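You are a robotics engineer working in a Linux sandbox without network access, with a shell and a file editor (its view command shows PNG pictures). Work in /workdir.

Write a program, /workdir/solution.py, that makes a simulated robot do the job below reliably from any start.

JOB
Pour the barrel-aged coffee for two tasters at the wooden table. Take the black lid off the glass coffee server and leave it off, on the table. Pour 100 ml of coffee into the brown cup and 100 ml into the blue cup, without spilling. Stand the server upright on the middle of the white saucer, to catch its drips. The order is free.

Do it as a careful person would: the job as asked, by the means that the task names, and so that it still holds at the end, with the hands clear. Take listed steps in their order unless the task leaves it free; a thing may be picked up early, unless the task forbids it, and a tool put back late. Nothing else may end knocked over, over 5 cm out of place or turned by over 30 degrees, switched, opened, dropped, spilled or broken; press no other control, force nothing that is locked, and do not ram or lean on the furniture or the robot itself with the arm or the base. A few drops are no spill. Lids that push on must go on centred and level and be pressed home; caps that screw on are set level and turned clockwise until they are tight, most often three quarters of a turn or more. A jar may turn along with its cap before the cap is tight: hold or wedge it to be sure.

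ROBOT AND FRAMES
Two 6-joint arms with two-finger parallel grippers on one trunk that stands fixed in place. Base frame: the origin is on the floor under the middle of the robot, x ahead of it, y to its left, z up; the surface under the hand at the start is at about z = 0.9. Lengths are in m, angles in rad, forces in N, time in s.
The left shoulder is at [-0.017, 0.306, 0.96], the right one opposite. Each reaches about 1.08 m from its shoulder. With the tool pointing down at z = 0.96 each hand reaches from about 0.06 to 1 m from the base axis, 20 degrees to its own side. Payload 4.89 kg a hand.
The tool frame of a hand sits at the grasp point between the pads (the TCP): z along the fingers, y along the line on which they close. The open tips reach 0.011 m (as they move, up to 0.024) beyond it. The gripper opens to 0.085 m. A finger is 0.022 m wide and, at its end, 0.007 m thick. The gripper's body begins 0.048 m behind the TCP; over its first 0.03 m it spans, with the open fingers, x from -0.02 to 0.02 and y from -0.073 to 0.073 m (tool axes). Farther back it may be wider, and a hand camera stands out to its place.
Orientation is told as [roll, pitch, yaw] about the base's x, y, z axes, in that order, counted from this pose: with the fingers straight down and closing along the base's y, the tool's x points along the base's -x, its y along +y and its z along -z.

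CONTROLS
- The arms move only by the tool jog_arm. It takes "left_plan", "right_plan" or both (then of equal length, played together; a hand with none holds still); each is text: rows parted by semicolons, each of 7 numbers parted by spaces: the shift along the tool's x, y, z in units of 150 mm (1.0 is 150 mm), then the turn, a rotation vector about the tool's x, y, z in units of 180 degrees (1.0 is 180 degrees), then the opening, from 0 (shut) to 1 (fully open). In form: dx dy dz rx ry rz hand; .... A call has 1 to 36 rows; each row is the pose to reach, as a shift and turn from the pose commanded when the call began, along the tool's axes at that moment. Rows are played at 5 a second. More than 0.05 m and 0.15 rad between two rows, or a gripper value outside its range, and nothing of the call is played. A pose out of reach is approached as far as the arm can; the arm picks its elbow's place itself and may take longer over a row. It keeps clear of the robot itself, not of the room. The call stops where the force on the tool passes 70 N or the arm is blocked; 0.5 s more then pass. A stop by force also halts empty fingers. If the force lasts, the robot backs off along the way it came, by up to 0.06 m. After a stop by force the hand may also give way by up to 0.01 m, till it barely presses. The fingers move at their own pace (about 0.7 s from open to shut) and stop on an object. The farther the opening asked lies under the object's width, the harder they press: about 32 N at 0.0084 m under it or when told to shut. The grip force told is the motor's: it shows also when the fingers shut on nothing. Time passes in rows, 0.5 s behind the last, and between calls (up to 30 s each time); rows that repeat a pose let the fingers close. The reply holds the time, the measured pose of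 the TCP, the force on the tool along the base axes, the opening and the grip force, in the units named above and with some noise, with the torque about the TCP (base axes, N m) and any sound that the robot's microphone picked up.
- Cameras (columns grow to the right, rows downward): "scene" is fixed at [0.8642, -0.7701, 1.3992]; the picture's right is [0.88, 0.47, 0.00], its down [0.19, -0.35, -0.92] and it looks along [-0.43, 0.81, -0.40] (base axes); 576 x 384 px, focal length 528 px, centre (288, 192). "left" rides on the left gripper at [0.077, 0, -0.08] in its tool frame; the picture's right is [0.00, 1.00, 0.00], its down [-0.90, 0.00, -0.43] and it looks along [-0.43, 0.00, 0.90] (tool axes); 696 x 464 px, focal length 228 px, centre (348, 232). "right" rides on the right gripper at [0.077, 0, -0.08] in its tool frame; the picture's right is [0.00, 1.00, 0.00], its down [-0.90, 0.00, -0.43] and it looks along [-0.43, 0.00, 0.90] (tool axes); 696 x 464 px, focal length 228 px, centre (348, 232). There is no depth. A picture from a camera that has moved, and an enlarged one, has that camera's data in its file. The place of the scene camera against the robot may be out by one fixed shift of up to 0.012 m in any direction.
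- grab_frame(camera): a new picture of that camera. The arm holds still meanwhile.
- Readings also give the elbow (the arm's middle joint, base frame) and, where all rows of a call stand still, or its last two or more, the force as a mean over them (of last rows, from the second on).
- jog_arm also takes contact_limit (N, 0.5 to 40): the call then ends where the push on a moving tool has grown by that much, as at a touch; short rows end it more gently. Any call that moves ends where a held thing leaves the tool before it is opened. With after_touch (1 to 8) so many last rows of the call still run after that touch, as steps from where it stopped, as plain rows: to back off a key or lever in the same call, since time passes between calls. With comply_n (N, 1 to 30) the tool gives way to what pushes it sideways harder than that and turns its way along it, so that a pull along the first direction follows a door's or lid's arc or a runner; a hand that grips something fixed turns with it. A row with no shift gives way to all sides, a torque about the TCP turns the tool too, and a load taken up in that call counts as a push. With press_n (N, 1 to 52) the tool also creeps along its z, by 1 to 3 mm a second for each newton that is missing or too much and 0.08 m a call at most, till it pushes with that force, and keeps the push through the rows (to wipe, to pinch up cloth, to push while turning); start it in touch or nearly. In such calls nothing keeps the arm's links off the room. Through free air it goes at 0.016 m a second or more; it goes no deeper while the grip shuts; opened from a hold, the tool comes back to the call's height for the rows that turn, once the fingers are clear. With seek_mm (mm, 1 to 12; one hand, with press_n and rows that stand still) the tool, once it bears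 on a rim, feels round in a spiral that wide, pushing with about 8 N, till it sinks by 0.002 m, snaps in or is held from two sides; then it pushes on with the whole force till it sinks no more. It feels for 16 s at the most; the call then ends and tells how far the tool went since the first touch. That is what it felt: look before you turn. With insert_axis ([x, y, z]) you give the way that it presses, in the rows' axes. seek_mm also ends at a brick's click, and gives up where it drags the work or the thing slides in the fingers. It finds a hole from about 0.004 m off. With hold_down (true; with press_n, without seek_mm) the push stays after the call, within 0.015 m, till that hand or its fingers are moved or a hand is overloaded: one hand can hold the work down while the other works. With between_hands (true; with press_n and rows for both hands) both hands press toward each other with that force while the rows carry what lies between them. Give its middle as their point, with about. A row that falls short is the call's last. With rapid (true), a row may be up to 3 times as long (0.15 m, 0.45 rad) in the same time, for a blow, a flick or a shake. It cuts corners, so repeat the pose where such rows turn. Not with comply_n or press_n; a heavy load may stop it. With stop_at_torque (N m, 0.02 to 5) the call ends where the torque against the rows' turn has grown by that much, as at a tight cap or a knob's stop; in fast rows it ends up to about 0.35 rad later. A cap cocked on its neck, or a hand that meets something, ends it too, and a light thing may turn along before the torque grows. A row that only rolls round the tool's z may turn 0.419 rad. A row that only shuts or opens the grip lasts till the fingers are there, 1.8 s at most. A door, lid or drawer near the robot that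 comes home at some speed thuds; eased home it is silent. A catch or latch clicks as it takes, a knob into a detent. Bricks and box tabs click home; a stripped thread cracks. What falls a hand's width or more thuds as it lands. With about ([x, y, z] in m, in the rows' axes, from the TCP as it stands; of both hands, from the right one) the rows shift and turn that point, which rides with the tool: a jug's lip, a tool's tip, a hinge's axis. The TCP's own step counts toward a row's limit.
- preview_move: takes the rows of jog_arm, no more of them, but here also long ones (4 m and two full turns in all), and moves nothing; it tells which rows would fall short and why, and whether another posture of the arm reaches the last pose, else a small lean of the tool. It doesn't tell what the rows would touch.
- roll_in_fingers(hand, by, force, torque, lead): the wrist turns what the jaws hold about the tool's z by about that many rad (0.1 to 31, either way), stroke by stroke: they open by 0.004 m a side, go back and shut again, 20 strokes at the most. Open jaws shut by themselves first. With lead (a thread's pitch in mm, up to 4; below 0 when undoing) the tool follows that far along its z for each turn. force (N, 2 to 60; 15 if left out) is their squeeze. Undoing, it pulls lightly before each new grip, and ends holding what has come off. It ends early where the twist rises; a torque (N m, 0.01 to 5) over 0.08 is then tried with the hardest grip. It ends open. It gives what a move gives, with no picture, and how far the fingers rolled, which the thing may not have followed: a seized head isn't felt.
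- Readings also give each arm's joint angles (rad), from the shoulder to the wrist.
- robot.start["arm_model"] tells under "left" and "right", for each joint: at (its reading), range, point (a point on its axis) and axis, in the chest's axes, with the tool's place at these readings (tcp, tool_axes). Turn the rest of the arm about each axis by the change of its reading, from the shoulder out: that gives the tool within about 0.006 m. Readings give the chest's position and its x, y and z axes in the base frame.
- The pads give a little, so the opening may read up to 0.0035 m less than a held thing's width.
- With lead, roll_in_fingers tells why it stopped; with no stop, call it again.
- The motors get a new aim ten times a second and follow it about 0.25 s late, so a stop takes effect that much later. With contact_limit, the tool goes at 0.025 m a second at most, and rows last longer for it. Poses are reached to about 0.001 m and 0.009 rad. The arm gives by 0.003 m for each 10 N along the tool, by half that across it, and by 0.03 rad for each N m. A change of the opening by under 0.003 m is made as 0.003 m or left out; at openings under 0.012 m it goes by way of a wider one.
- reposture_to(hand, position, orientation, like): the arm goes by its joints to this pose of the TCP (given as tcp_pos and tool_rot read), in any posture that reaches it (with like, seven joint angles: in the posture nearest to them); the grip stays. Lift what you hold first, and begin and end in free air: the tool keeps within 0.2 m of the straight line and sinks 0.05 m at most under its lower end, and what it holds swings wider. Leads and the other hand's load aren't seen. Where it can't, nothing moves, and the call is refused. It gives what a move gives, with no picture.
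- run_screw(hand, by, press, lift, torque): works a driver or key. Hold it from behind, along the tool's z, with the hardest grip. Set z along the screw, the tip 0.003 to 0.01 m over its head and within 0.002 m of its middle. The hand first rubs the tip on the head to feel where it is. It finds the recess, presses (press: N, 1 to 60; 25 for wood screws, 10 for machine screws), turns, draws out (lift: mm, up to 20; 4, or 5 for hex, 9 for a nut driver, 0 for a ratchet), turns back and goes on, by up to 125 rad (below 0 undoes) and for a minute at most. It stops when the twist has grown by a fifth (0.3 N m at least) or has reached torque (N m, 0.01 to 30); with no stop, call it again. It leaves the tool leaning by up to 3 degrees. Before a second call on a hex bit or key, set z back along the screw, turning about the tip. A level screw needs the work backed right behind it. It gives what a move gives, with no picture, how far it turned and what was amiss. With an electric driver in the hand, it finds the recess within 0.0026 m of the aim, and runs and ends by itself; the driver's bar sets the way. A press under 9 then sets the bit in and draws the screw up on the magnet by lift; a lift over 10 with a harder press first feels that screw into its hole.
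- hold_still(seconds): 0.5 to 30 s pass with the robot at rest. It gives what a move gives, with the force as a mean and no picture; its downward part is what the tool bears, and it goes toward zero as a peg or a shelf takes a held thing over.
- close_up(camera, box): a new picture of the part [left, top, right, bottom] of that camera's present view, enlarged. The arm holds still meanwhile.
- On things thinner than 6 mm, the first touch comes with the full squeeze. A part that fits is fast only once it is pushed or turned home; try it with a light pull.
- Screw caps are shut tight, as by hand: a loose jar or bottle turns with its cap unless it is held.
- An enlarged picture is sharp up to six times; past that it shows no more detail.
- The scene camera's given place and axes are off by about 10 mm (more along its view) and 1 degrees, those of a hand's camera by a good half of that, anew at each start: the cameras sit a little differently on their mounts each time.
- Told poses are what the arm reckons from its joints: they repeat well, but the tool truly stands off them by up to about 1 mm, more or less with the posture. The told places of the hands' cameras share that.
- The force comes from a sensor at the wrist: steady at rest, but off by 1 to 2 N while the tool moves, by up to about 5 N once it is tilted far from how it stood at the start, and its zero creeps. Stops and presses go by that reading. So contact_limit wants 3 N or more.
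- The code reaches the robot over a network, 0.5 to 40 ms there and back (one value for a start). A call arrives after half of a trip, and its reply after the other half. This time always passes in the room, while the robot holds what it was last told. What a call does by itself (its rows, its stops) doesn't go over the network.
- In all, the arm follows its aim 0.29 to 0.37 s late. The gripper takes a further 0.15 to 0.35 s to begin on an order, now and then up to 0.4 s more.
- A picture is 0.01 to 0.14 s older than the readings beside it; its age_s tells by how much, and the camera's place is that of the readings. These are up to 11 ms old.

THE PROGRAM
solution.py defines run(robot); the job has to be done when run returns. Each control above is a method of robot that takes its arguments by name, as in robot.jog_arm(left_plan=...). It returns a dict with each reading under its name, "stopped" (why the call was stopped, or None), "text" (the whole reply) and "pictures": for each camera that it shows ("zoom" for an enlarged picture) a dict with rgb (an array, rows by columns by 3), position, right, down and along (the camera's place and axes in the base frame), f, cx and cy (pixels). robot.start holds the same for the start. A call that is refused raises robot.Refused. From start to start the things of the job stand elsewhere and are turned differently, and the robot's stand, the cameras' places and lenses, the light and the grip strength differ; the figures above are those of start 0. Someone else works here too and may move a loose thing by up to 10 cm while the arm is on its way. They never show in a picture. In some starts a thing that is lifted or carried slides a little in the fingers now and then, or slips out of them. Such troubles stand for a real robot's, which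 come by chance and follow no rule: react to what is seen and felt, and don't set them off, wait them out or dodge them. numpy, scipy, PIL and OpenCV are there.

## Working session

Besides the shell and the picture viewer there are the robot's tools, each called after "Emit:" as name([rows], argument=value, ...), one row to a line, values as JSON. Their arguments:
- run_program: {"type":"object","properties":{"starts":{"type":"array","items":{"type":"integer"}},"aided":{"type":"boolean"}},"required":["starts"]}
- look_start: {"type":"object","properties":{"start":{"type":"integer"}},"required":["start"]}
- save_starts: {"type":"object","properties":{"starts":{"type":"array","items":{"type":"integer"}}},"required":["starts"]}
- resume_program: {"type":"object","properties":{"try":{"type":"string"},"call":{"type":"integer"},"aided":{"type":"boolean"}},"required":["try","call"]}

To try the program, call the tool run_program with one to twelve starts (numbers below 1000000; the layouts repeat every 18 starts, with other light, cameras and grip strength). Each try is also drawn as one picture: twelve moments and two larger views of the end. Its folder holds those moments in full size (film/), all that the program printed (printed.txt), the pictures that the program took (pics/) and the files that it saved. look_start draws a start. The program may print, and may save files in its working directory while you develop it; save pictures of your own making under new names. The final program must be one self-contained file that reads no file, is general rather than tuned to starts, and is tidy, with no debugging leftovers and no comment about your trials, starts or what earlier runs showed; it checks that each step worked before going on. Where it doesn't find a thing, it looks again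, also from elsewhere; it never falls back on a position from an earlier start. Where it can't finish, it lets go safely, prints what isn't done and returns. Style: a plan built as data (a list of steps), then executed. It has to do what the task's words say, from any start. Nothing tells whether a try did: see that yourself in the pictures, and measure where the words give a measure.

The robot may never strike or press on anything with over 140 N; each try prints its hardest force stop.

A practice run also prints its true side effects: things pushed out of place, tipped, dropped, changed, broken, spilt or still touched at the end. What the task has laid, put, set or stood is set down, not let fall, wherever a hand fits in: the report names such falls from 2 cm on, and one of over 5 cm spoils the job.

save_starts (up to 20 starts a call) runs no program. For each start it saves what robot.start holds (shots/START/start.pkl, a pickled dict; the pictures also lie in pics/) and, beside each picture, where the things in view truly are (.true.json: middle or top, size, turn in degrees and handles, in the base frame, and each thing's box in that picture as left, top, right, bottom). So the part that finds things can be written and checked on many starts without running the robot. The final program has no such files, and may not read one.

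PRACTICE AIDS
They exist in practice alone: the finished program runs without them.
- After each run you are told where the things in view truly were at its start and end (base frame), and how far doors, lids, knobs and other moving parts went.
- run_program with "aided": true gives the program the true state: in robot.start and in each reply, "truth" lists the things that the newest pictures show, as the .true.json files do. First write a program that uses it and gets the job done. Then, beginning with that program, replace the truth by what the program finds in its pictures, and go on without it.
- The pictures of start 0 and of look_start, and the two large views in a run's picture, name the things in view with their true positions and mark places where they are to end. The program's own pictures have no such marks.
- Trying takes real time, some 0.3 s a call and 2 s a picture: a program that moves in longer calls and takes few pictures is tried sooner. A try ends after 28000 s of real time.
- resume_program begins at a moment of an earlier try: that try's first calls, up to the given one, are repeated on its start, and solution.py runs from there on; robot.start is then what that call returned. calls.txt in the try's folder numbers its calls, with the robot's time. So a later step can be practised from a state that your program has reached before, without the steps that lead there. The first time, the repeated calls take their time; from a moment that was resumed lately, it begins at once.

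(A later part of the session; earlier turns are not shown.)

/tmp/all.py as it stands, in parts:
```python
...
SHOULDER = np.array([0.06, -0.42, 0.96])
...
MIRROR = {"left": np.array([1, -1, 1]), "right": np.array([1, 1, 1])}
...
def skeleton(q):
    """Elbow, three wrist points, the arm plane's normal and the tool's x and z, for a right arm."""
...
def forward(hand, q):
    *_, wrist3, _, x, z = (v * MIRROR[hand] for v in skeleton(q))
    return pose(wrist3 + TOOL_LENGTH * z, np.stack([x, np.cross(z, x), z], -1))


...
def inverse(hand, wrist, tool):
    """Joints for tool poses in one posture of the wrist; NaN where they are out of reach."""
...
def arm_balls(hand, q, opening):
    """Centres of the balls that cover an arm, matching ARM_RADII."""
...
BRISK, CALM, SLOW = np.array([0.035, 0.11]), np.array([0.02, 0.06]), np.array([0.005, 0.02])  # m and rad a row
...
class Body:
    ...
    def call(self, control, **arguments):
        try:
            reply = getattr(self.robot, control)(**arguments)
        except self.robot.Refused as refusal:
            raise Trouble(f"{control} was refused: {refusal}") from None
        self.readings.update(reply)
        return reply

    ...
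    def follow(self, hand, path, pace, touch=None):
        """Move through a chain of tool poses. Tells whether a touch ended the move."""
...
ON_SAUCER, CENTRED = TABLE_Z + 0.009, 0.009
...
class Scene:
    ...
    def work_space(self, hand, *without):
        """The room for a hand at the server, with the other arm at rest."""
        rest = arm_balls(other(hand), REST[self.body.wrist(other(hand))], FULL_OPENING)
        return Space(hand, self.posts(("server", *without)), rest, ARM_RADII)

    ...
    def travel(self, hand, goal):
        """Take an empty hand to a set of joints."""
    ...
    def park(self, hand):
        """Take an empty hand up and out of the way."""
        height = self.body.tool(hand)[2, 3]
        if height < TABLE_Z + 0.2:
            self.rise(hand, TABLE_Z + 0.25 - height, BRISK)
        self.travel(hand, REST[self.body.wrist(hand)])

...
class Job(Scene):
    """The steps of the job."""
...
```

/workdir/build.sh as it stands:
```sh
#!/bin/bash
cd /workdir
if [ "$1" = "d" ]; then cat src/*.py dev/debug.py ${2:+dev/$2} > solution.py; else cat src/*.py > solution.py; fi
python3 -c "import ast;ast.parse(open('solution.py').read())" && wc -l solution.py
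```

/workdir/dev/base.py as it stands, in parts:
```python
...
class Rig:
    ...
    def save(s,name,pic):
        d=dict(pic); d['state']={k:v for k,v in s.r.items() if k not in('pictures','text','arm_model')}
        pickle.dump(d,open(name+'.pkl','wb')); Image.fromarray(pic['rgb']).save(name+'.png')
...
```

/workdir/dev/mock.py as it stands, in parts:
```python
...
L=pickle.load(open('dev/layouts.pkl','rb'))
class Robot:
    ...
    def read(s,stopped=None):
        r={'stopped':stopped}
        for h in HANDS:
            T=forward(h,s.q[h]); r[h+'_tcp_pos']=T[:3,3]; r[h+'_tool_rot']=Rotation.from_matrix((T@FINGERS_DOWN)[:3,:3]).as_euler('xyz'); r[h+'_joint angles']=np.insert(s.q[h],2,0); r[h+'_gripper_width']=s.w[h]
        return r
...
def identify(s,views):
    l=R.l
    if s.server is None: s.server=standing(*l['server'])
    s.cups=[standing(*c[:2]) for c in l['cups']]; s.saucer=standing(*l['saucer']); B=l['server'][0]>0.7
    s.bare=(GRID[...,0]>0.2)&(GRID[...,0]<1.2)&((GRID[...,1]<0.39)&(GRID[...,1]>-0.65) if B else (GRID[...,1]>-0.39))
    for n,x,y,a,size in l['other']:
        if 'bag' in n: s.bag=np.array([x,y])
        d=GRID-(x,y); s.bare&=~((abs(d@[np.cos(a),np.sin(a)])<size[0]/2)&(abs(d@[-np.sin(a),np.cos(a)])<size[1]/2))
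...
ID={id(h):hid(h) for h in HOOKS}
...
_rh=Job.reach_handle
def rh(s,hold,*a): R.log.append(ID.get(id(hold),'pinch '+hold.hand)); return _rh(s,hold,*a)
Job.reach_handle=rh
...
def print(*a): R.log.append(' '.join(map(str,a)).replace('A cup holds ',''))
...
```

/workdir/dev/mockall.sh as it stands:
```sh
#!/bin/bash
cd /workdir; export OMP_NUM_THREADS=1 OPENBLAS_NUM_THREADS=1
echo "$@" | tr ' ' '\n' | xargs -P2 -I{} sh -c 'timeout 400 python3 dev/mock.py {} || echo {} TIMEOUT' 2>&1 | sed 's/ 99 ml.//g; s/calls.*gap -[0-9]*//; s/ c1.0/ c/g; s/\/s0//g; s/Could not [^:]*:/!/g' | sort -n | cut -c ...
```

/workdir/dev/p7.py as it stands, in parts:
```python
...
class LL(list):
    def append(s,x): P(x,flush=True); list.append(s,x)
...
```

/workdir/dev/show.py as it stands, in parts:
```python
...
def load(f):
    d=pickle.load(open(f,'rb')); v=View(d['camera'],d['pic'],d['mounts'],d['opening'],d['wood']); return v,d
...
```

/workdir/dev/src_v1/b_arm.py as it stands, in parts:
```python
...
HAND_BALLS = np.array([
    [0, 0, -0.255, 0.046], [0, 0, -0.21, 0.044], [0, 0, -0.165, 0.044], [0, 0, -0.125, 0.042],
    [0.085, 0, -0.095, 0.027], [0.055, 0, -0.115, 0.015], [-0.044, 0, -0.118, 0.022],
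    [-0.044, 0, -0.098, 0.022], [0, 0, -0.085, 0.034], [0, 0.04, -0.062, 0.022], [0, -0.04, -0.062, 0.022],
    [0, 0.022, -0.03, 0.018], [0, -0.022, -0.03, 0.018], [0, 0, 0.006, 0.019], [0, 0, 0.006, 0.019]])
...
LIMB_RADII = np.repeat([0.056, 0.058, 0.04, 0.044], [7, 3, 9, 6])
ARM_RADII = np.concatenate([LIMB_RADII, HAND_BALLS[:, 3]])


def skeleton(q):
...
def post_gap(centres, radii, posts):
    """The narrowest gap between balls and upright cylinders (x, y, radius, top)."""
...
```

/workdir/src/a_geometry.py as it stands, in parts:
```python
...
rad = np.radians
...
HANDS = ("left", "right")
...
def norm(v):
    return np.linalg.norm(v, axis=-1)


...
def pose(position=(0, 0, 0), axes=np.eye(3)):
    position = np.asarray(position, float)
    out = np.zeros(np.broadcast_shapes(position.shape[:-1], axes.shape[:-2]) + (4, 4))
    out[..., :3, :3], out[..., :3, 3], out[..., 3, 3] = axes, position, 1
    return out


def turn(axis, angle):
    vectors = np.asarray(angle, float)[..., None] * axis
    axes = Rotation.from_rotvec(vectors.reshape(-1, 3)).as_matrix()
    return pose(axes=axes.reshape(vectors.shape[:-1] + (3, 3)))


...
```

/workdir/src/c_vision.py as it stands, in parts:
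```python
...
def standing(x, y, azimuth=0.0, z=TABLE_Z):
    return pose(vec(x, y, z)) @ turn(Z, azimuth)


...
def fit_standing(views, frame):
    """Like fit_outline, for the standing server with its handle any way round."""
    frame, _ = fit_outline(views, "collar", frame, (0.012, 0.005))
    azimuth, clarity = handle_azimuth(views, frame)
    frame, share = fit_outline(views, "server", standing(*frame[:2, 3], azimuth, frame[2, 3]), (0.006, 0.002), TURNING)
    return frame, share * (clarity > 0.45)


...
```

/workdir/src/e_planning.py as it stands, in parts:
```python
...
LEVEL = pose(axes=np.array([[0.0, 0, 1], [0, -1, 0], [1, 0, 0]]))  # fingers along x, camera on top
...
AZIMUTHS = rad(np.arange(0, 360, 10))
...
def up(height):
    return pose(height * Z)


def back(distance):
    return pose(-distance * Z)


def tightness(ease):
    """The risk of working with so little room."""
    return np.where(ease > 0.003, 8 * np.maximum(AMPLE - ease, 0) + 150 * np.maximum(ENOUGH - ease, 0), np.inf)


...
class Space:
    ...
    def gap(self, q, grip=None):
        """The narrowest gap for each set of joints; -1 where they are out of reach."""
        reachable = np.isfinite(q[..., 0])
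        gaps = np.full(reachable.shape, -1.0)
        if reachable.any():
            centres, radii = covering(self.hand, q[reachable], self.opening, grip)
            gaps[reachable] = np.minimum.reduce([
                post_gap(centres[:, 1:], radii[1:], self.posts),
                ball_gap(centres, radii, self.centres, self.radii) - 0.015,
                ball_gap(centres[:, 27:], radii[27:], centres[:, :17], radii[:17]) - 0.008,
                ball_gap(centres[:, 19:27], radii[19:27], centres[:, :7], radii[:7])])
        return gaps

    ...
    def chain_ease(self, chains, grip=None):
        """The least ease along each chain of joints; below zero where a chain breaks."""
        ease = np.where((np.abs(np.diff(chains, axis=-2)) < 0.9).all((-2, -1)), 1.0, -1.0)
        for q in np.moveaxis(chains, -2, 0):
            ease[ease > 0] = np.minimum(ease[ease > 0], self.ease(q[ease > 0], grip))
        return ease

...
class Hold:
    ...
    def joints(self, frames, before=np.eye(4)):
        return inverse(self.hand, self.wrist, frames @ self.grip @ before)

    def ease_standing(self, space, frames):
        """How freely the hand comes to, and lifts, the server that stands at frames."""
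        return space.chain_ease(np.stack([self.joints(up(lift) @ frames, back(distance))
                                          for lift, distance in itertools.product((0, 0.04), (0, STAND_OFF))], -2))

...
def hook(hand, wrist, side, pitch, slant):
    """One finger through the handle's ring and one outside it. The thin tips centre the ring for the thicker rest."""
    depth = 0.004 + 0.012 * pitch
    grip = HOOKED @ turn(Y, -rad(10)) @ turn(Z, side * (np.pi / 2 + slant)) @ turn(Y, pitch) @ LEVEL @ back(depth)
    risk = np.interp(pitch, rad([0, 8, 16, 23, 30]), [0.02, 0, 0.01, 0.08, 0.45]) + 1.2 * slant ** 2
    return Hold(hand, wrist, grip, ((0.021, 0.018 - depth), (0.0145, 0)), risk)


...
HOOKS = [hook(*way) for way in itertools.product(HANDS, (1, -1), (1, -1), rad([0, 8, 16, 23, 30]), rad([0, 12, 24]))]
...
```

```bash
cd /workdir; export OMP_NUM_THREADS=1 OPENBLAS_NUM_THREADS=1; python3 - <<'E'
import sys; sys.path.insert(0,'dev'); from ed import *
sub('src/b_arm.py','''ARM_RADII = np.concatenate([LIMB_RADII, HAND_BALLS[:, 3]])
''','''ARM_RADII = np.concatenate([LIMB_RADII, HAND_BALLS[:, 3]])
FOREARM_BALLS, FOREARM_REACH = slice(10, 19), 0.065  # the forearm meets things from this far
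''')
sub('src/e_planning.py','''                post_gap(centres[:, 1:], radii[1:], self.posts),
''','''                post_gap(centres[:, 1:], radii[1:], self.posts),
                post_gap(centres[:, FOREARM_BALLS], np.array([FOREARM_REACH]), self.posts),
''','''    risk = np.interp(pitch, rad([0, 8, 16, 23, 30]), [0.02, 0, 0.01, 0.08, 0.45]) + 1.2 * slant ** 2
''','''    risk = (np.interp(pitch, rad([0, 8, 16, 23, 30]), [0.02, 0, 0.02, 0.12, 0.5])
            + np.interp(slant, rad([0, 12, 24]), [0, 0.08, 0.8]))
''')
sub('src/c_vision.py','clarity > 0.45','clarity > 0.3')
E
sed -i "s/\(ID.get(id(hold),'pinch '+hold.hand)\)/\1/" dev/mock.py; time dev/mockall.sh $(seq 0 17)
```

```text
0 25s  R+1/-1/p23/s12 c c s0.7 (0.72,0.10,-140) Done.
1 26s  L-1/+1/p16 c0.9 (0.78,0.19,-80) R-1/+1/p8 c s0.7 (0.37,-0.05,-70) Done.
2 26s  R+1/-1/p16 c c (0.58,-0.09,-160) L-1/+1/p16/s12 s0.6 (1.03,0.16,-130) Done.
3 28s  R+1/+1/p16/s12 c0.8 (0.42,-0.17,100) R-1/-1/p16 c0.9 s0.5 (0.94,0.06,130) Done.
4 31s  R-1/+1/p16 c c s0.6 (0.83,0.12,-60) Done.
5 27s  R+1/-1/p23 c c s0.6 (1.00,0.08,160) Done.
6 29s  L-1/+1/p16 c (0.66,-0.13,-100) R-1/+1/p16 c s0.5 (0.97,-0.02,-80) Done.
7 26s  L-1/-1/p16 c (0.38,-0.29,60) R+1/+1/p16/s12 c s0.8 (0.39,-0.08,30) Done.
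8 26s  R-1/+1/p16 c c s0.5 (0.98,-0.04,-80) Done.
9 25s  R+1/+1/p16/s12 c0.9 c s0.7 (0.80,-0.02,-30) Done.
10 31s  R+1/-1/p23 c c s0.6 (0.94,0.07,160) Done.
11 16s  pinch left R+1/+1/p23/s24 HIGH45 c HIGH45 c s0.7 (0.40,0.02,20) Done.
12 25s  R-1/+1/p16 c c s0.6 (0.86,-0.05,-60) Done.
13 91s  ! no hand reaches to where the server has to go. Not done: pour 100 ml into one cup; pour 100 ml into the other cup; stand the server on the middle of the saucer; take the hands clear.
14 29s  L-1/+1/p23 (0.66,-0.13,-100) R-1/+1/p8 c c s0.7 (0.28,-0.07,-70) Done.
15 24s  L-1/+1/p16 c c s0.6 (0.77,0.00,-90) Done.
16 25s  R-1/-1/p8 c c s0.6 (0.96,0.06,130) Done.
17 23s  R+1/+1/p23/s12 c c s0.7 (0.96,0.06,-50) Done.
real	4m45.149s
user	8m30.906s
sys	0m27.666s
```

```bash
cd /workdir; export OMP_NUM_THREADS=1 OPENBLAS_NUM_THREADS=1; (python3 dev/p8.py 13 8 > /tmp/a.txt & python3 dev/p8.py 11 10 > /tmp/b.txt; wait); cut -c1-330 /tmp/a.txt /tmp/b.txt | sed 's/np.float64//g'
```

```text
{'cups': [((0.2803156773981108), (0.055301175091742), (0.4537856055185254)), ((0.6319964008207665), (0.1252441397968874), (5.3756140961425345))], 'other': [('coffee bag', (0.542), (0.331), (1.239183768915974), [0.107, 0.075, 0.184]), ('teas
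goal 0 [0.28 0.06]
  0.11 L+1/-1/p16/s0 200.0 0.0 0.029 0.92 1.0 [ 1.1   0.59  1.19  0.48  1.64 -0.2 ] [ 0.88  0.7   1.08  0.15  1.64 -1.77]
  0.12 L+1/+1/p8/s0 150.0 0.0 0.025 1.0 1.0 [-0.26 -0.48  2.4   0.54  0.81  0.31] [ 0.02 -0.04  2.07  0.41  0.64  1.74]
  0.12 L+1/-1/p16/s0 210.0 0.0 0.027 1.0 1.0 [ 1.04  0.63  1.11  0.45  1.53 -0.17] [ 0.81  0.7   1.07  0.15  1.53 -1.77]
  0.12 L+1/+1/p8/s0 60.0 0.0 0.025 1.0 1.0 [0.41 0.54 1.34 0.45 1.71 0.16] [0.61 0.64 1.16 0.2  1.63 1.78]
  0.12 L+1/-1/p8/s0 260.0 0.0 0.025 0.5 0.5 [ 0.7   0.74  1.01  0.34  1.02 -0.09] [ 0.54  0.59  1.24  0.23  1.07 -1.79]
  0.12 R+1/-1/p8/s0 310.0 0.0 0.025 1.0 1.0 [0.62 0.81 0.88 0.26 1.67 0.16] [ 0.79  0.95  0.6  -0.04  1.61  1.78]
  0.12 R+1/-1/p8/s0 230.0 0.0 0.025 1.0 1.0 [ 0.22 -0.03  2.09  0.7   0.69  0.35] [0.38 0.29 1.68 0.36 0.63 1.74]
  0.12 L+1/-1/p8/s0 250.0 0.0 0.025 0.5 0.5 [ 0.78  0.76  0.97  0.32  1.12 -0.11] [ 0.6   0.64  1.17  0.2   1.18 -1.79]
goal 1 [0.63 0.13]
  0.12 L-1/+1/p8/s0 240.0 0.0 0.025 0.75 1.0 [ 0.47  0.13  1.91  0.33 -1.49  0.17] [ 0.15  0.04  1.98  0.49 -1.07  1.79]
  0.12 R-1/-1/p8/s0 160.0 0.0 0.025 1.0 1.0 [ 0.53  0.35  1.62  0.23 -0.86  0.06] [ 0.36  0.43  1.48  0.4  -0.58  1.82]
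  0.12 R-1/-1/p8/s0 220.0 0.0 0.025 1.0 1.0 [ 0.2   0.96  1.13  3.93 -0.53 -2.73] [ 0.28  1.2   0.63  3.35 -0.56 -1.41]
  0.12 L-1/+1/p8/s0 250.0 0.0 0.025 0.67 0.92 [ 0.57  0.22  1.8   0.31 -1.76  0.2 ] [ 0.27  0.07  1.96  0.48 -1.35  1.78]
  0.12 R-1/+1/p8/s0 310.0 0.0 0.025 1.0 1.0 [ 0.28  0.45  1.49  0.22 -1.18 -0.23] [ 0.5   0.38  1.56  0.4  -1.51 -1.78]
  0.12 R-1/+1/p8/s0 300.0 0.0 0.025 1.0 1.0 [ 0.35  0.38  1.58  0.25 -1.42 -0.2 ] [ 0.58  0.39  1.54  0.39 -1.77 -1.78]
  0.12 R+1/+1/p8/s0 340.0 0.0 0.025 1.0 1.0 [0.2  0.86 1.34 3.52 0.59 2.76] [0.32 0.75 1.55 3.91 0.8  1.39]
  0.14 R-1/+1/p16/s0 320.0 0.0 0.025 1.0 1.0 [ 0.25  0.56  1.24 -0.1  -1.03 -0.35] [ 0.49  0.4   1.56  0.44 -1.46 -1.77]
{'cups': [((1.012648976575757), (-0.052456493672563595), (2.5307274153917776)), ((1.0427611533848196), (-0.2135194830601049), (3.3335788713091694))], 'other': [('kitchen scale', (0.56), (0.23), (-1.5707963267948966), [0.17, 0.22, 0.018]), (
goal 0 [ 1.01 -0.05]
  0.14 R-1/-1/p0/s0 120.0 0.0 0.025 0.42 0.42 [ 0.33  1.01  0.6   0.04 -1.38  0.17] [ 0.21  1.05  0.39 -0.13 -1.26  1.78]
  0.14 R-1/-1/p0/s0 130.0 0.0 0.025 0.5 0.5 [ 0.27  0.93  0.75  0.11 -1.14  0.17] [ 0.16  1.06  0.38 -0.13 -1.03  1.78]
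  0.18 R-1/-1/p8/s0 120.0 0.0 0.017 0.25 0.42 [ 0.33  1.09  0.36 -0.26 -1.35  0.15] [ 0.17  1.06  0.39 -0.09 -1.08  1.79]
  0.21 R-1/-1/p8/s0 130.0 0.0 0.013 0.33 0.42 [ 0.26  0.99  0.55 -0.18 -1.11  0.11] [ 0.12  1.12  0.27 -0.14 -0.86  1.8 ]
  0.30 L+1/-1/p8/s12 70.0 0.0 0.013 1.0 1.0 [0.09 1.26 0.49 3.14 1.14 2.89] [0.32 1.26 0.38 3.03 1.72 1.36]
  0.34 L+1/-1/p8/s12 80.0 0.0 0.008 1.0 1.0 [0.14 1.14 0.75 3.28 1.36 2.93] [0.37 1.31 0.27 2.97 1.94 1.4 ]
  0.48 L+1/-1/p8/s0 70.0 0.0 0.007 1.0 1.0 [0.15 1.26 0.53 3.22 1.4  2.94] [0.3  1.39 0.24 3.23 1.66 1.36]
  0.63 L+1/-1/p8/s0 70.0 0.025 0.007 1.0 1.0 [0.15 1.23 0.52 3.18 1.4  2.94] [0.3  1.38 0.2  3.18 1.66 1.36]
  0.65 L+1/+1/p8/s12 240.0 0.025 0.007 1.0 1.0 [ 0.51  1.32  0.32  3.03  1.74 -2.94] [ 0.29  1.24  0.36  2.98  1.16 -1.41]
  0.68 L+1/+1/p16/s12 240.0 0.025 0.007 1.0 1.0 [ 0.5   1.24  0.38  2.88  1.7  -2.92] [ 0.25  1.33  0.19  2.93  0.99 -1.4 ]
goal 1 [ 1.04 -0.21]
  0.64 R-1/-1/p0/s0 110.0 0.045 0.025 0.0 0.0 [ 0.18  0.94  0.61 -0.02 -1.4   0.17] [ 0.05  0.99  0.39 -0.19 -1.28  1.78]
  0.69 R-1/-1/p8/s0 120.0 0.045 0.018 0.25 0.25 [ 0.1   0.93  0.55 -0.24 -1.13  0.11] [-0.04  1.05  0.3  -0.18 -0.87  1.8 ]
  0.71 R-1/-1/p0/s0 120.0 0.045 0.017 0.25 0.25 [ 0.11  0.86  0.76  0.05 -1.16  0.17] [-0.    1.    0.38 -0.19 -1.04  1.78]
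  0.72 R-1/-1/p8/s0 110.0 0.045 0.013 0.08 0.08 [ 0.17  1.03  0.35 -0.32 -1.37  0.15] [ 0.01  1.    0.4  -0.14 -1.1   1.79]
  1.16 R+1/+1/p8/s24 280.0 0.025 0.014 1.0 1.0 [-0.25  1.13  0.67  3.07  0.78  2.76] [0.04 0.95 0.79 2.93 1.67 1.33]
  1.21 R+1/+1/p0/s24 280.0 0.025 0.011 1.0 1.0 [-0.26  1.25  0.54  3.25  0.73  2.9 ] [0.   0.93 0.8  2.89 1.5  1.31]
  1.42 R+1/+1/p8/s24 280.0 0.045 0.026 1.0 1.0 [-0.25  1.11  0.65  3.04  0.78  2.76] [0.04 0.94 0.76 2.89 1.67 1.33]
  1.51 R+1/-1/p16/s24 100.0 0.045 0.018 0.42 0.42 [ 0.34  1.15  0.49  2.81  2.07 -2.78] [ 0.    0.96  0.75  2.89  1.05 -1.44]
  1.52 R+1/-1/p8/s24 100.0 0.045 0.014 0.83 0.83 [ 0.35  1.23  0.43  2.98  2.12 -2.85] [ 0.04  0.93  0.77  2.87  1.23 -1.43]
  1.52 R+1/-1/p16/s24 110.0 0.045 0.016 0.25 0.58 [ 0.29  0.98  0.83  3.01  1.86 -2.86] [-0.04  0.97  0.71  2.81  0.85 -1.54]
```

```bash
cd /workdir; export OMP_NUM_THREADS=1 OPENBLAS_NUM_THREADS=1; (timeout 35 python3 -u dev/p7.py 13 5 > /tmp/a.txt & timeout 30 python3 -u dev/p7.py 11 6 > /tmp/b.txt; wait); head -4 /tmp/a.txt; head -4 /tmp/b.txt;  python3 -c "
import pickle;L=pickle.load(open('dev/layouts.pkl','rb'))
import numpy as np
for i in range(18):
    l=L[i];print(i,{k:np.round(v,2).tolist() for k,v in l.items() if k!='other'},[(n[:7],float(round(x,2)),float(round(y,2))) for n,x,y,a,s in l['other']])"
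```

```text
chart [0, 1, 2] 99.38770311335445
 goal 0 L+1/-1/p16/s0/b1 0.11 (az-160 z0 take 0.10 n50); L+1/+1/p16/s0/b1 0.13 (az150 z0 take 0.10 n32); R+1/-1/p16/s0/b1 0.14 (az-140 z0 take 0.10 n89); R-1/+1/p16/s0/b1 0.14 (az-30 z0 take 0.10 n103); L-1/-1/p16/s0/b1 0.16 (az40 z0 take 0.10 n104);
 goal 1 R-1/+1/p16/s0/b1 0.14 (az-40 z0 take 0.10 n103); R-1/-1/p16/s0/b1 0.22 (az160 z0 take 0.10 n79); R-1/-1/p8/s0/b1 0.12 (az160 z0 take 0.21 n76); R-1/+1/p8/s0/b1 0.12 (az-60 z0 take 0.21 n99); R-1/+1/p23/s0/b1 0.24 (az-30 z0 take 0.12 n109);
 goal 2 L+1/+1/p0/s0/b0 inf (az0 z-82 take inf n0); L+1/+1/p0/s0/b1 inf (az0 z-82 take inf n0); L+1/+1/p0/s0/b2 inf (az0 z-82 take inf n0); L+1/+1/p0/s12/b0 inf (az0 z-82 take inf n0); L+1/+1/p0/s12/b1 inf (az0 z-82 take 1.09 n12);
chart [0, 1, 2] 4.879173626093859
 goal 0 L+1/-1/p8/s12/b2 0.30 (az70 z0 take inf n0); L+1/-1/p8/s0/b2 0.48 (az70 z0 take inf n0); R-1/-1/p0/s0/b1 0.91 (az130 z0 take 0.88 n2); L+1/-1/p0/s12/b2 0.94 (az70 z25 take inf n0); L+1/-1/p8/s24/b2 0.97 (az70 z0 take inf n0); L+1/-1/p0/s0/b2 1.13 (az70 z25 take inf n0);
 goal 1 R+1/+1/p8/s24/b2 1.16 (az-80 z25 take inf n0); R+1/+1/p0/s24/b2 1.21 (az-80 z25 take inf n0); R+1/+1/p16/s24/b1 1.55 (az-80 z45 take 0.84 n182); R+1/-1/p8/s24/b0 1.52 (az100 z45 take inf n0); R+1/-1/p23/s24/b0 2.18 (az110 z45 take 1.01 n90); R+1/+1/p23/s24/b1 2.33 (az-70 z45 take 0.92 n272);
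 goal 2 R-1/-1/p16/s0/b1 0.03 (az140 z-82 take 0.09 n143); L-1/+1/p16/s0/b1 0.03 (az-150 z-82 take 0.09 n158); L-1/-1/p16/s0/b1 0.03 (az50 z-82 take 0.10 n189); R-1/+1/p16/s0/b1 0.03 (az-70 z-82 take 0.10 n126); L+1/+1/p16/s0/b1 0.03 (az120 z-82 take 0.10 n72); R+1/-1/p16/s0/b1 0.03 (az-110 z-82 take 0.10 n139);
0 {'cups': [[0.33, -0.23, 5.64], [0.36, 0.09, 1.94]], 'server': [0.51, -0.28, -0.16], 'saucer': [0.72, 0.1]} [('coffee ', 0.51, 0.24), ('teaspoo', 0.83, 0.23), ('kitchen', 0.84, -0.23)]
1 {'cups': [[0.97, 0.04, 5.38], [0.7, -0.13, 1.73]], 'server': [0.76, 0.22, -1.31], 'saucer': [0.37, -0.05]} [('kitchen', 0.56, 0.23), ('teaspoo', 0.57, -0.23), ('coffee ', 0.79, -0.33)]
2 {'cups': [[0.27, 0.12, 4.59], [0.69, 0.06, 1.61]], 'server': [0.51, -0.27, -1.95], 'saucer': [1.03, 0.16]} [('coffee ', 0.56, 0.33), ('teaspoo', 0.83, 0.23)]
3 {'cups': [[0.28, 0.06, 5.25], [0.34, 0.33, 4.9]], 'server': [0.62, 0.1, 0.33], 'saucer': [0.94, 0.06]} [('coffee ', 0.51, 0.38), ('teaspoo', 0.83, 0.23), ('kitchen', 0.84, -0.23)]
4 {'cups': [[0.4, -0.09, 1.61], [0.42, 0.25, 0.03]], 'server': [0.53, -0.13, -1.66], 'saucer': [0.83, 0.12]} [('coffee ', 0.59, 0.38), ('kitchen', 0.84, -0.18)]
5 {'cups': [[0.41, 0.2, 3.07], [0.72, -0.04, 0.8]], 'server': [0.39, -0.1, -2.67], 'saucer': [1.0, 0.08]} [('coffee ', 0.56, 0.33), ('teaspoo', 0.83, 0.23), ('kitchen', 0.84, -0.23)]
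6 {'cups': [[0.34, -0.09, 5.69], [0.73, 0.03, 1.62]], 'server': [0.52, -0.3, 2.95], 'saucer': [0.97, -0.02]} [('coffee ', 0.51, 0.22)]
7 {'cups': [[1.03, -0.07, 5.17], [0.8, -0.2, 3.84]], 'server': [0.79, 0.15, 0.91], 'saucer': [0.38, -0.08]} [('teaspoo', 0.57, -0.33), ('kitchen', 0.56, 0.13), ('coffee ', 0.89, -0.46)]
8 {'cups': [[0.28, 0.11, 5.92], [0.53, 0.15, 0.14]], 'server': [0.6, -0.28, -2.01], 'saucer': [0.98, -0.04]} [('coffee ', 0.51, 0.29), ('teaspoo', 0.83, 0.23), ('kitchen', 0.84, -0.23)]
9 {'cups': [[0.3, -0.05, 2.44], [0.57, 0.15, 1.41]], 'server': [0.52, -0.05, 0.75], 'saucer': [0.8, -0.02]} [('coffee ', 0.42, 0.33), ('kitchen', 0.84, -0.23), ('teaspoo', 0.83, 0.23)]
10 {'cups': [[0.42, 0.22, 2.81], [0.41, 0.07, 0.03]], 'server': [0.4, -0.11, -0.86], 'saucer': [0.94, 0.07]} [('coffee ', 0.55, 0.38)]
11 {'cups': [[1.01, -0.05, 2.53], [1.04, -0.21, 3.33]], 'server': [0.9, 0.16, -0.49], 'saucer': [0.4, 0.02]} [('kitchen', 0.56, 0.23), ('teaspoo', 0.57, -0.23), ('coffee ', 0.89, -0.29)]
12 {'cups': [[0.3, 0.01, 0.14], [0.69, 0.14, 4.71]], 'server': [0.51, -0.06, -0.84], 'saucer': [0.86, -0.05]} [('coffee ', 0.51, 0.22)]
13 {'cups': [[0.28, 0.06, 0.45], [0.63, 0.13, 5.38]], 'server': [0.56, -0.24, -0.19], 'saucer': [1.06, 0.11]} [('coffee ', 0.54, 0.33), ('teaspoo', 0.83, 0.23), ('kitchen', 0.84, -0.23)]
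14 {'cups': [[0.99, -0.03, 2.39], [0.74, 0.03, 0.16]], 'server': [0.86, 0.22, -1.1], 'saucer': [0.28, -0.08]} [('kitchen', 0.56, 0.23), ('teaspoo', 0.57, -0.23), ('coffee ', 0.82, -0.33)]
15 {'cups': [[0.46, -0.01, 3.96], [0.36, 0.14, 0.05]], 'server': [0.44, -0.2, -2.81], 'saucer': [0.77, 0.0]} [('coffee ', 0.51, 0.2), ('kitchen', 0.84, -0.28), ('teaspoo', 0.83, 0.18)]
16 {'cups': [[0.39, 0.18, 0.33], [0.65, 0.06, 5.1]], 'server': [0.46, -0.22, 1.8], 'saucer': [0.96, 0.06]} [('coffee ', 0.56, 0.33)]
17 {'cups': [[0.27, 0.34, 1.12], [0.56, 0.15, 0.45]], 'server': [0.45, -0.16, 2.91], 'saucer': [0.96, 0.06]} [('coffee ', 0.51, 0.37), ('teaspoo', 0.83, 0.23), ('kitchen', 0.84, -0.23)]
```

```bash
cd /workdir; for r in 027_start13 029_start20 029_start22 029_start24 029_start26 029_start9 027_start5 027_start11; do echo $r $(grep -E '> (reach_handle|set_down)' runs/$r/log.txt | sed 's/.*> //; s/ tilt.*//' | tr '\n' ';'); done; export OMP_NUM_THREADS=1 OPENBLAS_NUM_THREADS=1; cat > dev/p10.py <<'E'
import sys; args=sys.argv[1:]; sys.argv=sys.argv[:1]
exec(open('dev/mock.py').read())
P=builtins.print
for a in args:
  i=int(a); R=Robot(i%18); R.log=[]; R.l=L[i]; j=Job(R); j.identify([]); out=[]
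  TABLE_POST=(10.2,0,10,0.9)
  fr=standing(*j.saucer[:2,3],AZIMUTHS,ON_SAUCER)
  for hold in HOOKS:
    e=hold.ease_standing(j.work_space(hold.hand),fr); k=np.argmax(e)
    if e[k]>0: q=hold.joints(fr[k]); out.append((float(tightness(e[k])+hold.risk),ID[id(hold)],np.degrees(AZIMUTHS[k]).round(),e[k].round(3),q,skeleton(q)[1]*MIRROR[hold.hand]))
  for o in sorted(out,key=lambda o:o[0])[:10]: P('%.2f'%o[0],*o[1:])
E
python3 dev/p10.py 13
```

```text
027_start13 reach_handle ('left', 1, '-1/p23/s0');set_down 0.3800 -0.0900 0.9000 az -80.0;reach_handle ('right', -1, '+1/p16/s0');set_down 0.3400 0.2300 0.9000 az 0.0;reach_handle ('left', 1, '+1/p23/s24');set_down 1.0585 0.1092 0.9090 az 180.0;
029_start20 reach_handle ('right', 1, '-1/p16/s0');set_down 0.5000 -0.0900 0.9000 az -140.0;reach_handle ('left', -1, '+1/p16/s12');set_down 1.0332 0.1610 0.9090 az -130.0;
029_start22 reach_handle ('right', -1, '+1/p16/s0');reach_handle ('right', -1, '+1/p8/s0');reach_handle ('right', -1, '+1/p23/s0');set_down 0.8293 0.1159 0.9090 az -60.0;
029_start24 reach_handle ('right', 1, '+1/p23/s0');set_down 0.5400 -0.2900 0.9000 az 100.0;reach_handle ('right', -1, '-1/p16/s0');set_down 0.9714 -0.0238 0.9090 az 140.0;
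029_start26 reach_handle ('right', -1, '+1/p16/s0');set_down 0.9840 -0.0393 0.9090 az -80.0;
029_start9 reach_handle ('right', 1, '+1/p23/s0');set_down 0.8004 -0.0168 0.9090 az -20.0;
027_start5 reach_handle ('left', -1, '+1/p8/s0');reach_handle ('left', -1, '+1/p16/s0');set_down 1.0028 0.0769 0.9090 az -130.0;
027_start11 reach_handle ('left', 1, None);reach_handle ('right', 1, '+1/p16/s24');set_down 0.7000 -0.0500 0.9000 az -40.0;reach_handle ('right', -1, '+1/p16/s0');set_down 0.7000 -0.1300 0.9000 az -100.0;reach_handle ('left', -1, '+1/p16/s0');set_down 0.7000 -0.1300 0.9000 az -160.0;reach_handle ('right', 1, '-1/p16/s0');set_down 0.7000 -0.1300 0.9000 az -160.0;reach_handle ('left', -1, '+1/p23/s0');set_down 0.7000 -0.0900 0.9000 az -160.0;reach_handle ('right', 1, '-1/p23/s0');set_down 0.3400 -0.1300 0.9000 az -80.0;reach_handle ('right', 1, '-1/p8/s0');set_down 0.4200 -0.1700 0.9000 az -60.0;reach_handle ('left', 1, '-1/p16/s0');set_down 0.5400 -0.0500 0.9000 az -40.0;reach_handle ('right', -1, '+1/p23/s0');set_down 0.6200 0.0300 0.9000 az -40.0;reach_handle ('left', 1, '-1/p23/s0');set_down 0.3000 0.1900 0.9000 az 180.0;reach_handle ('right', -1, '-1/p16/s0');set_down 0.3000 0.1500 0.9000 az 160.0;reach_handle ('right', -1, '-1/p23/s0');set_down 0.4600 -0.1300 0.9000 az 100.0;reach_handle ('right', 1, '+1/p16/s0');set_down 0.4200 -0.1700 0.9000 az 100.0;reach_handle ('left', 1, '+1/p16/s0');set_down 0.4200 -0.1700 0.9000 az 120.0;reach_handle ('left', 1, '+1/p23/s0');set_down 0.4173 -0.1732 0.9000 az 120.8;
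```

```bash
cd /workdir; export OMP_NUM_THREADS=1 OPENBLAS_NUM_THREADS=1; cat > dev/p10.py <<'E'
import sys; args=sys.argv[1:]; sys.argv=sys.argv[:1]
exec(open('dev/mock.py').read())
P=builtins.print
for a in args:
  i=int(a); R=Robot(i%18); R.log=[]; R.l=L[i]; j=Job(R); j.identify([]); out=[]
  TABLE_POST=(10.2,0,10,0.9); FOREARM_REACH=0.0
  fr=standing(*j.saucer[:2,3],rad(np.arange(0,360,3)),ON_SAUCER)
  for way in itertools.product(HANDS, (1, -1), (1, -1), rad([0, 8, 16, 23, 30]), rad([-24,-12,0, 12, 24])):
    hold=hook(*way)
    for name,lifts,dist in (('full',(0,0.04),(0,0.07)),('mini',(0,0.025),(0,0.04))):
      q=np.stack([hold.joints(up(l)@fr,back(d)) for l in lifts for d in dist],-2)
      e=j.work_space(hold.hand).chain_ease(q); low=skeleton(q)[1][...,2].min(-1)-0.965; e2=np.fmin(e,low); k=np.argmax(e2)
      if e[k]>0 and e2[k]>-0.01: out.append((-e2[k],name,way[:3],np.degrees(way[3:]).round(),3*k,e[k].round(3),low[k].round(3),q[k,0],skeleton(q[k,0])[1]*MIRROR[hold.hand]))
  for o in sorted(out,key=lambda o:o[0])[:24]: P(*o[1:])
E
python3 dev/p10.py 13
```

```text
full ('left', 1, 1) [30. 24.] 180 0.017 0.124 [-0.03  1.09  0.66  2.15  0.65  2.26] [0.82 0.44 1.09]
mini ('left', 1, 1) [30. 24.] 180 0.017 0.124 [-0.03  1.09  0.66  2.15  0.65  2.26] [0.82 0.44 1.09]
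full ('left', -1, -1) [ 0. 24.] 102 0.013 0.141 [ 0.07  1.07  0.65  0.08 -1.44 -0.17] [0.82 0.37 1.11]
mini ('left', -1, -1) [ 0. 24.] 102 0.013 0.141 [ 0.07  1.07  0.65  0.08 -1.44 -0.17] [0.82 0.37 1.11]
full ('left', -1, 1) [ 0. 24.] 207 0.012 0.141 [ 0.07  1.07  0.64  0.06 -0.96  0.11] [0.82 0.36 1.11]
mini ('left', -1, 1) [ 0. 24.] 207 0.012 0.141 [ 0.07  1.07  0.64  0.06 -0.96  0.11] [0.82 0.36 1.11]
full ('left', 1, 1) [23. 24.] 177 0.011 0.094 [-0.05  1.11  0.69  2.25  0.52  2.25] [0.82 0.46 1.06]
mini ('left', 1, 1) [23. 24.] 177 0.011 0.094 [-0.05  1.11  0.69  2.25  0.52  2.25] [0.82 0.46 1.06]
mini ('left', -1, -1) [ 8. 24.] 108 0.01 0.173 [ 0.11  1.12  0.47 -0.19 -1.61 -0.16] [0.83 0.33 1.14]
full ('left', -1, -1) [ 8. 24.] 108 0.007 0.173 [ 0.11  1.12  0.47 -0.19 -1.61 -0.16] [0.83 0.33 1.14]
full ('left', 1, 1) [30. 12.] 192 0.007 0.113 [-0.01  1.11  0.65  2.21  0.62  2.31] [0.83 0.43 1.08]
mini ('left', 1, 1) [30. 12.] 192 0.007 0.113 [-0.01  1.11  0.65  2.21  0.62  2.31] [0.83 0.43 1.08]
mini ('left', -1, 1) [ 8. 24.] 219 0.006 0.173 [ 0.15  1.13  0.45 -0.21 -1.22  0.09] [0.83 0.31 1.14]
full ('left', -1, -1) [ 0. 12.] 96 0.004 0.133 [ 0.1   1.1   0.61  0.1  -1.57 -0.17] [0.82 0.34 1.1 ]
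mini ('left', -1, -1) [ 0. 12.] 96 0.004 0.133 [ 0.1   1.1   0.61  0.1  -1.57 -0.17] [0.82 0.34 1.1 ]
full ('left', -1, 1) [ 0. 12.] 222 0.003 0.133 [ 0.11  1.1   0.61  0.1  -1.05  0.15] [0.82 0.34 1.1 ]
mini ('left', -1, 1) [ 0. 12.] 222 0.003 0.133 [ 0.11  1.1   0.61  0.1  -1.05  0.15] [0.82 0.34 1.1 ]
full ('left', -1, 1) [ 8. 24.] 219 0.002 0.173 [ 0.15  1.13  0.45 -0.21 -1.22  0.09] [0.83 0.31 1.14]
full ('left', 1, 1) [23. 12.] 189 0.0 0.081 [-0.04  1.14  0.67  2.31  0.5   2.32] [0.83 0.45 1.05]
mini ('left', 1, 1) [23. 12.] 189 0.0 0.081 [-0.04  1.14  0.67  2.31  0.5   2.32] [0.83 0.45 1.05]
```

```bash
cd /workdir; cat > dev/y32.py <<'E'

def run(robot):
    j=Job(robot); b=j.body; np.set_printoptions(precision=3); h='left'
    j.park('right'); j.park(h); b.opening[h]=0.0
    def bag():
        r=b.call('grab_frame',camera='scene'); return r,[t for t in r['truth'] if t['name']=='coffee bag'][0]
    r,t=bag(); c=np.array(t['centre']); print(c,t['size'],t['yaw']); d=c*MIRROR[h]-SHOULDER
    upper=c[0]<0.5
    q0=math.atan2(d[1],d[0])-math.asin((0.138 if upper else 0.007)/norm(d[:2]))
    def Q(q1):
        s=1.4 if upper else 1.85
        return np.array([q0,q1,s-q1 if not upper else 0.45,(s if not upper else q1+0.45)-0.0,-1.3,0.0])
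    j.travel(h,Q(0.5))
    for q1 in np.arange(0.6,1.3,0.008):
        if q1<0.7 and q1>0.6: continue
        try: b.follow(h,forward(h,Q(q1))[None],SLOW)
        except Trouble as e: print(e); break
        if 'leant' in b.readings['text']: print([l for l in b.readings['text'].split('\n') if 'leant' in l]); break
    q=b.joints(h); B=arm_balls(h,q,0.0); print(q); print(B[3:19]); r,t=bag(); print(t['centre'],t.get('tilt'))
    _Im.fromarray(np.asarray(r['pictures']['scene']['rgb'],np.uint8)).save('m.png')
E
./build.sh d y32.py
```

```text
1616 solution.py
```

Emit:
run_program(starts=[4,9], aided=true)

```text
start 4: the program crashed; ended at 107 s after 141 calls; force stops 0; side effects: bag is still touched; picture: runs/033_start4/film.png
truly, at the start (base frame, m): coffee server middle [0.53, -0.143, 0.96], turned 85.0 degrees; coffee cup middle [0.397, -0.08, 0.929], turned -88.0 degrees; coffee cup middle [0.431, 0.251, 0.929], turned -178.0 degrees; saucer middle [0.829, 0.116, 0.91], turned -83.0 degrees; server lid middle [0.531, -0.132, 1.017], turned 85.0 degrees; coffee bag middle [0.592, 0.381, 0.992], turned 71.0 degrees; kitchen scale middle [0.84, -0.18, 0.909], turned 90.0 degrees
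truly, at the end (base frame, m): coffee server middle [0.53, -0.143, 0.96], turned 85.0 degrees; coffee cup middle [0.397, -0.08, 0.929], turned -88.0 degrees; coffee cup middle [0.431, 0.251, 0.929], turned -178.0 degrees; saucer middle [0.829, 0.116, 0.91], turned -83.0 degrees; teaspoon middle [0.83, 0.28, 0.907], turned 174.0 degrees; server lid middle [0.531, -0.132, 1.017], turned 85.0 degrees
truly, parts that move: kitchen scale tare button slides from 0 (shut) to 2 (open) mm: -0 at the start, -0 to -0 on the way, -0 at the end
[0.592 0.381 0.992] [0.107, 0.075, 0.184] 71.0
['the left forearm leant on something, up to 4 N']
[ 0.061  1.211  0.637  1.848 -1.3    0.002]
[[0.25  0.27  1.035]
 [0.316 0.266 1.06 ]
 [0.382 0.262 1.085]
 [0.449 0.258 1.11 ]
 [0.456 0.376 1.11 ]
 [0.452 0.316 1.11 ]
 [0.449 0.256 1.11 ]
 [0.457 0.389 1.11 ]
 [0.504 0.386 1.096]
 [0.551 0.383 1.083]
 [0.598 0.38  1.069]
 [0.645 0.377 1.056]
 [0.692 0.374 1.043]
 [0.739 0.372 1.029]
 [0.786 0.369 1.016]
 [0.833 0.366 1.002]]
Traceback (most recent call last):
  File "solution.py", line 1615, in run
    q=b.joints(h); B=arm_balls(h,q,0.0); print(q); print(B[3:19]); r,t=bag(); print(t['centre'],t.get('tilt'))
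                                                                       ~~~^^
  File "solution.py", line 1602, in bag
    r=b.call('grab_frame',camera='scene'); return r,[t for t in r['truth'] if t['name']=='coffee bag'][0]
                                                    ~~~~~~~~~~~~~~~~~~~~~~~~~~~~~~~~~~~~~~~~~~~~~~~~~~^^^
IndexError: list index out of range

start 9: the program crashed; ended at 117 s after 135 calls; force stops 0; side effects: bag is still touched; picture: runs/033_start9/film.png
truly, at the start (base frame, m): coffee server middle [0.531, -0.04, 0.96], turned -137.0 degrees; coffee cup middle [0.295, -0.042, 0.929], turned -40.0 degrees; coffee cup middle [0.571, 0.166, 0.929], turned -99.0 degrees; saucer middle [0.8, -0.018, 0.91], turned 95.0 degrees; server lid middle [0.523, -0.048, 1.017], turned -137.0 degrees; coffee bag middle [0.422, 0.331, 0.992], turned 71.0 degrees; kitchen scale middle [0.84, -0.23, 0.909], turned 90.0 degrees; teaspoon middle [0.83, 0.23, 0.907], turned 174.0 degrees; kitchen scale tare button middle [0.926, -0.175, 0.919], slid to -0.0 (shut 0.0, open 0.002)
truly, at the end (base frame, m): coffee server middle [0.531, -0.04, 0.96], turned -137.0 degrees; coffee cup middle [0.295, -0.042, 0.929], turned -40.0 degrees; coffee cup middle [0.571, 0.166, 0.929], turned -99.0 degrees; saucer middle [0.8, -0.018, 0.91], turned 95.0 degrees; server lid middle [0.523, -0.048, 1.017], turned -137.0 degrees
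truly, parts that move: kitchen scale tare button slides from 0 (shut) to 2 (open) mm: -0 at the start, -0 to -0 on the way, -0 at the end
[0.422 0.331 0.992] [0.107, 0.075, 0.184] 71.0
['the left upper arm leant on something, up to 4 N']
[-0.136  1.176  0.45   1.625 -1.302 -0.003]
[[0.273 0.31  1.042]
 [0.338 0.319 1.069]
 [0.403 0.328 1.096]
 [0.467 0.336 1.123]
 [0.451 0.453 1.123]
 [0.46  0.394 1.123]
 [0.468 0.334 1.123]
 [0.45  0.466 1.123]
 [0.498 0.473 1.121]
 [0.547 0.48  1.118]
 [0.595 0.486 1.115]
 [0.644 0.493 1.113]
 [0.692 0.499 1.11 ]
 [0.74  0.506 1.107]
 [0.789 0.513 1.105]
 [0.837 0.519 1.102]]
Traceback (most recent call last):
  File "solution.py", line 1615, in run
    q=b.joints(h); B=arm_balls(h,q,0.0); print(q); print(B[3:19]); r,t=bag(); print(t['centre'],t.get('tilt'))
                                                                       ~~~^^
  File "solution.py", line 1602, in bag
    r=b.call('grab_frame',camera='scene'); return r,[t for t in r['truth'] if t['name']=='coffee bag'][0]
                                                    ~~~~~~~~~~~~~~~~~~~~~~~~~~~~~~~~~~~~~~~~~~~~~~~~~~^^^
IndexError: list index out of range
```

```bash
cd /workdir; python3 -c "
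from PIL import Image; import glob
ims=[Image.open(sorted(glob.glob(f'runs/033_start{k}/film/*'))[-1]) for k in (4,9)]
M=Image.new('RGB',(1280,400)); [M.paste(i,(640*k,0)) for k,i in enumerate(ims)]; M.save('dev/o.png')"; grep -c . runs/033_start4/log.txt; ls runs/033_start4/pics | tail -3
```

```text
0
006_scene.png
160_scene.json
160_scene.png
```

View /workdir/dev/o.png

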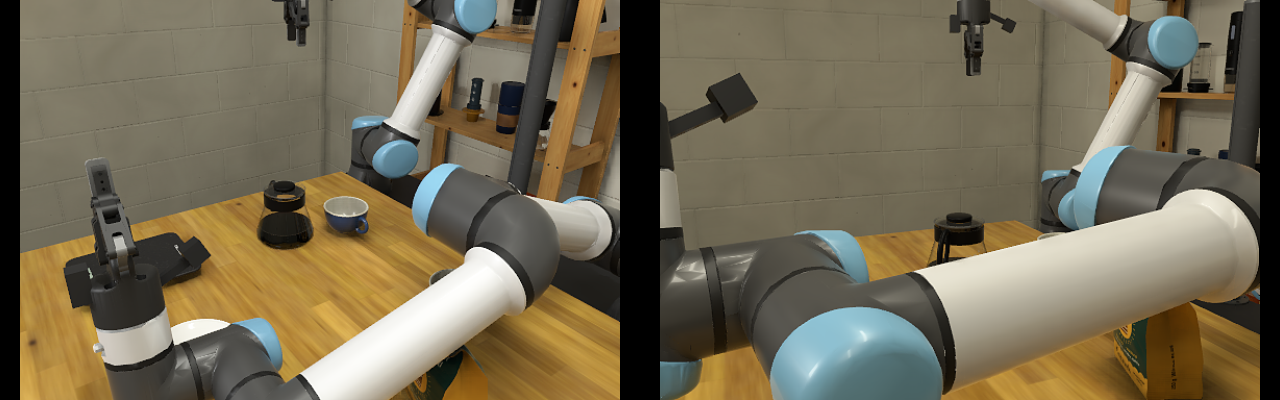

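```bash
cd /workdir; python3 - <<'E'
s=open('dev/y32.py').read()
s=s.replace("r=b.call('grab_frame',camera='scene'); return r,[t for t in r['truth'] if t['name']=='coffee bag'][0]","r=b.call('grab_frame',camera='right'); return r,([t for t in r['truth'] if t['name']=='coffee bag']+[None])[0]")
s=s.replace("    r,t=bag(); c=","    j.travel('right',inverse('right',-1,pose([0.6,-0.05,1.12])@turn(Z,1.75)@turn(Y,0.1)@LEVEL))\n    r,t=bag(); c=")
s=s.replace("np.arange(0.6,1.3,0.008)","np.arange(0.8,1.3,0.01)")
s=s.replace("        if 'leant' in","        t=bag()[1]\n        if t is None or norm(np.array(t['centre'])-c)>0.0015: print('moved',t and (t['centre'],t.get('tilt'))); break\n        if 'leant' in")
s=s.replace("; r,t=bag(); print(t['centre'],t.get('tilt'))","").replace("r['pictures']['scene']","bag()[0]['pictures']['right']").replace('B[3:19]','B[4:15]')
open('dev/y32.py','w').write(s)
E
./build.sh d y32.py
```

```text
1619 solution.py
```

Emit:
run_program(starts=[4,9], aided=true)

```text
start 4: the program ran to its end; ended at 27 s after 17 calls; force stops 0; side effects: none; picture: runs/034_start4/film.png
truly, at the start (base frame, m): coffee server middle [0.53, -0.143, 0.96], turned 85.0 degrees; coffee cup middle [0.397, -0.08, 0.929], turned -88.0 degrees; coffee cup middle [0.431, 0.251, 0.929], turned -178.0 degrees; saucer middle [0.829, 0.116, 0.91], turned -83.0 degrees; server lid middle [0.531, -0.132, 1.017], turned 85.0 degrees; coffee bag middle [0.592, 0.381, 0.992], turned 71.0 degrees; kitchen scale middle [0.84, -0.18, 0.909], turned 90.0 degrees
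truly, at the end (base frame, m): coffee server middle [0.53, -0.143, 0.96], turned 85.0 degrees; coffee cup middle [0.397, -0.08, 0.929], turned -88.0 degrees; coffee cup middle [0.431, 0.251, 0.929], turned -178.0 degrees; saucer middle [0.829, 0.116, 0.91], turned -83.0 degrees
[0.592 0.381 0.992] [0.107, 0.075, 0.184] 71.0
moved None
[ 0.059  0.803  1.044  1.852 -1.3    0.003]
[[0.255 0.27  1.157]
 [0.306 0.267 1.206]
 [0.357 0.264 1.255]
 [0.364 0.382 1.255]
 [0.361 0.322 1.255]
 [0.357 0.262 1.255]
 [0.365 0.395 1.255]
 [0.412 0.392 1.242]
 [0.459 0.389 1.228]
 [0.506 0.387 1.215]
 [0.553 0.384 1.202]]

start 9: the program ran to its end; ended at 35 s after 21 calls; force stops 0; side effects: none; picture: runs/034_start9/film.png
truly, at the start (base frame, m): coffee server middle [0.531, -0.04, 0.96], turned -137.0 degrees; coffee cup middle [0.295, -0.042, 0.929], turned -40.0 degrees; coffee cup middle [0.571, 0.166, 0.929], turned -99.0 degrees; saucer middle [0.8, -0.018, 0.91], turned 95.0 degrees; server lid middle [0.523, -0.048, 1.017], turned -137.0 degrees; coffee bag middle [0.422, 0.331, 0.992], turned 71.0 degrees; kitchen scale middle [0.84, -0.23, 0.909], turned 90.0 degrees; teaspoon middle [0.83, 0.23, 0.907], turned 174.0 degrees; kitchen scale tare button middle [0.926, -0.175, 0.919], slid to -0.0 (shut 0.0, open 0.002)
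truly, at the end (base frame, m): coffee server middle [0.531, -0.04, 0.96], turned -137.0 degrees; coffee cup middle [0.295, -0.042, 0.929], turned -40.0 degrees; coffee cup middle [0.571, 0.166, 0.929], turned -99.0 degrees; saucer middle [0.8, -0.018, 0.91], turned 95.0 degrees
truly, parts that move: kitchen scale tare button slides from 0 (shut) to 2 (open) mm: -0 at the start, -0 to -0 on the way, -0 at the end
[0.422 0.331 0.992] [0.107, 0.075, 0.184] 71.0
moved None
[-0.134  0.796  0.461  1.253 -1.307 -0.003]
[[0.279 0.31  1.158]
 [0.329 0.317 1.208]
 [0.379 0.324 1.257]
 [0.364 0.441 1.257]
 [0.372 0.381 1.257]
 [0.38  0.322 1.257]
 [0.362 0.454 1.257]
 [0.408 0.46  1.272]
 [0.454 0.466 1.288]
 [0.5   0.472 1.303]
 [0.547 0.479 1.318]]
```

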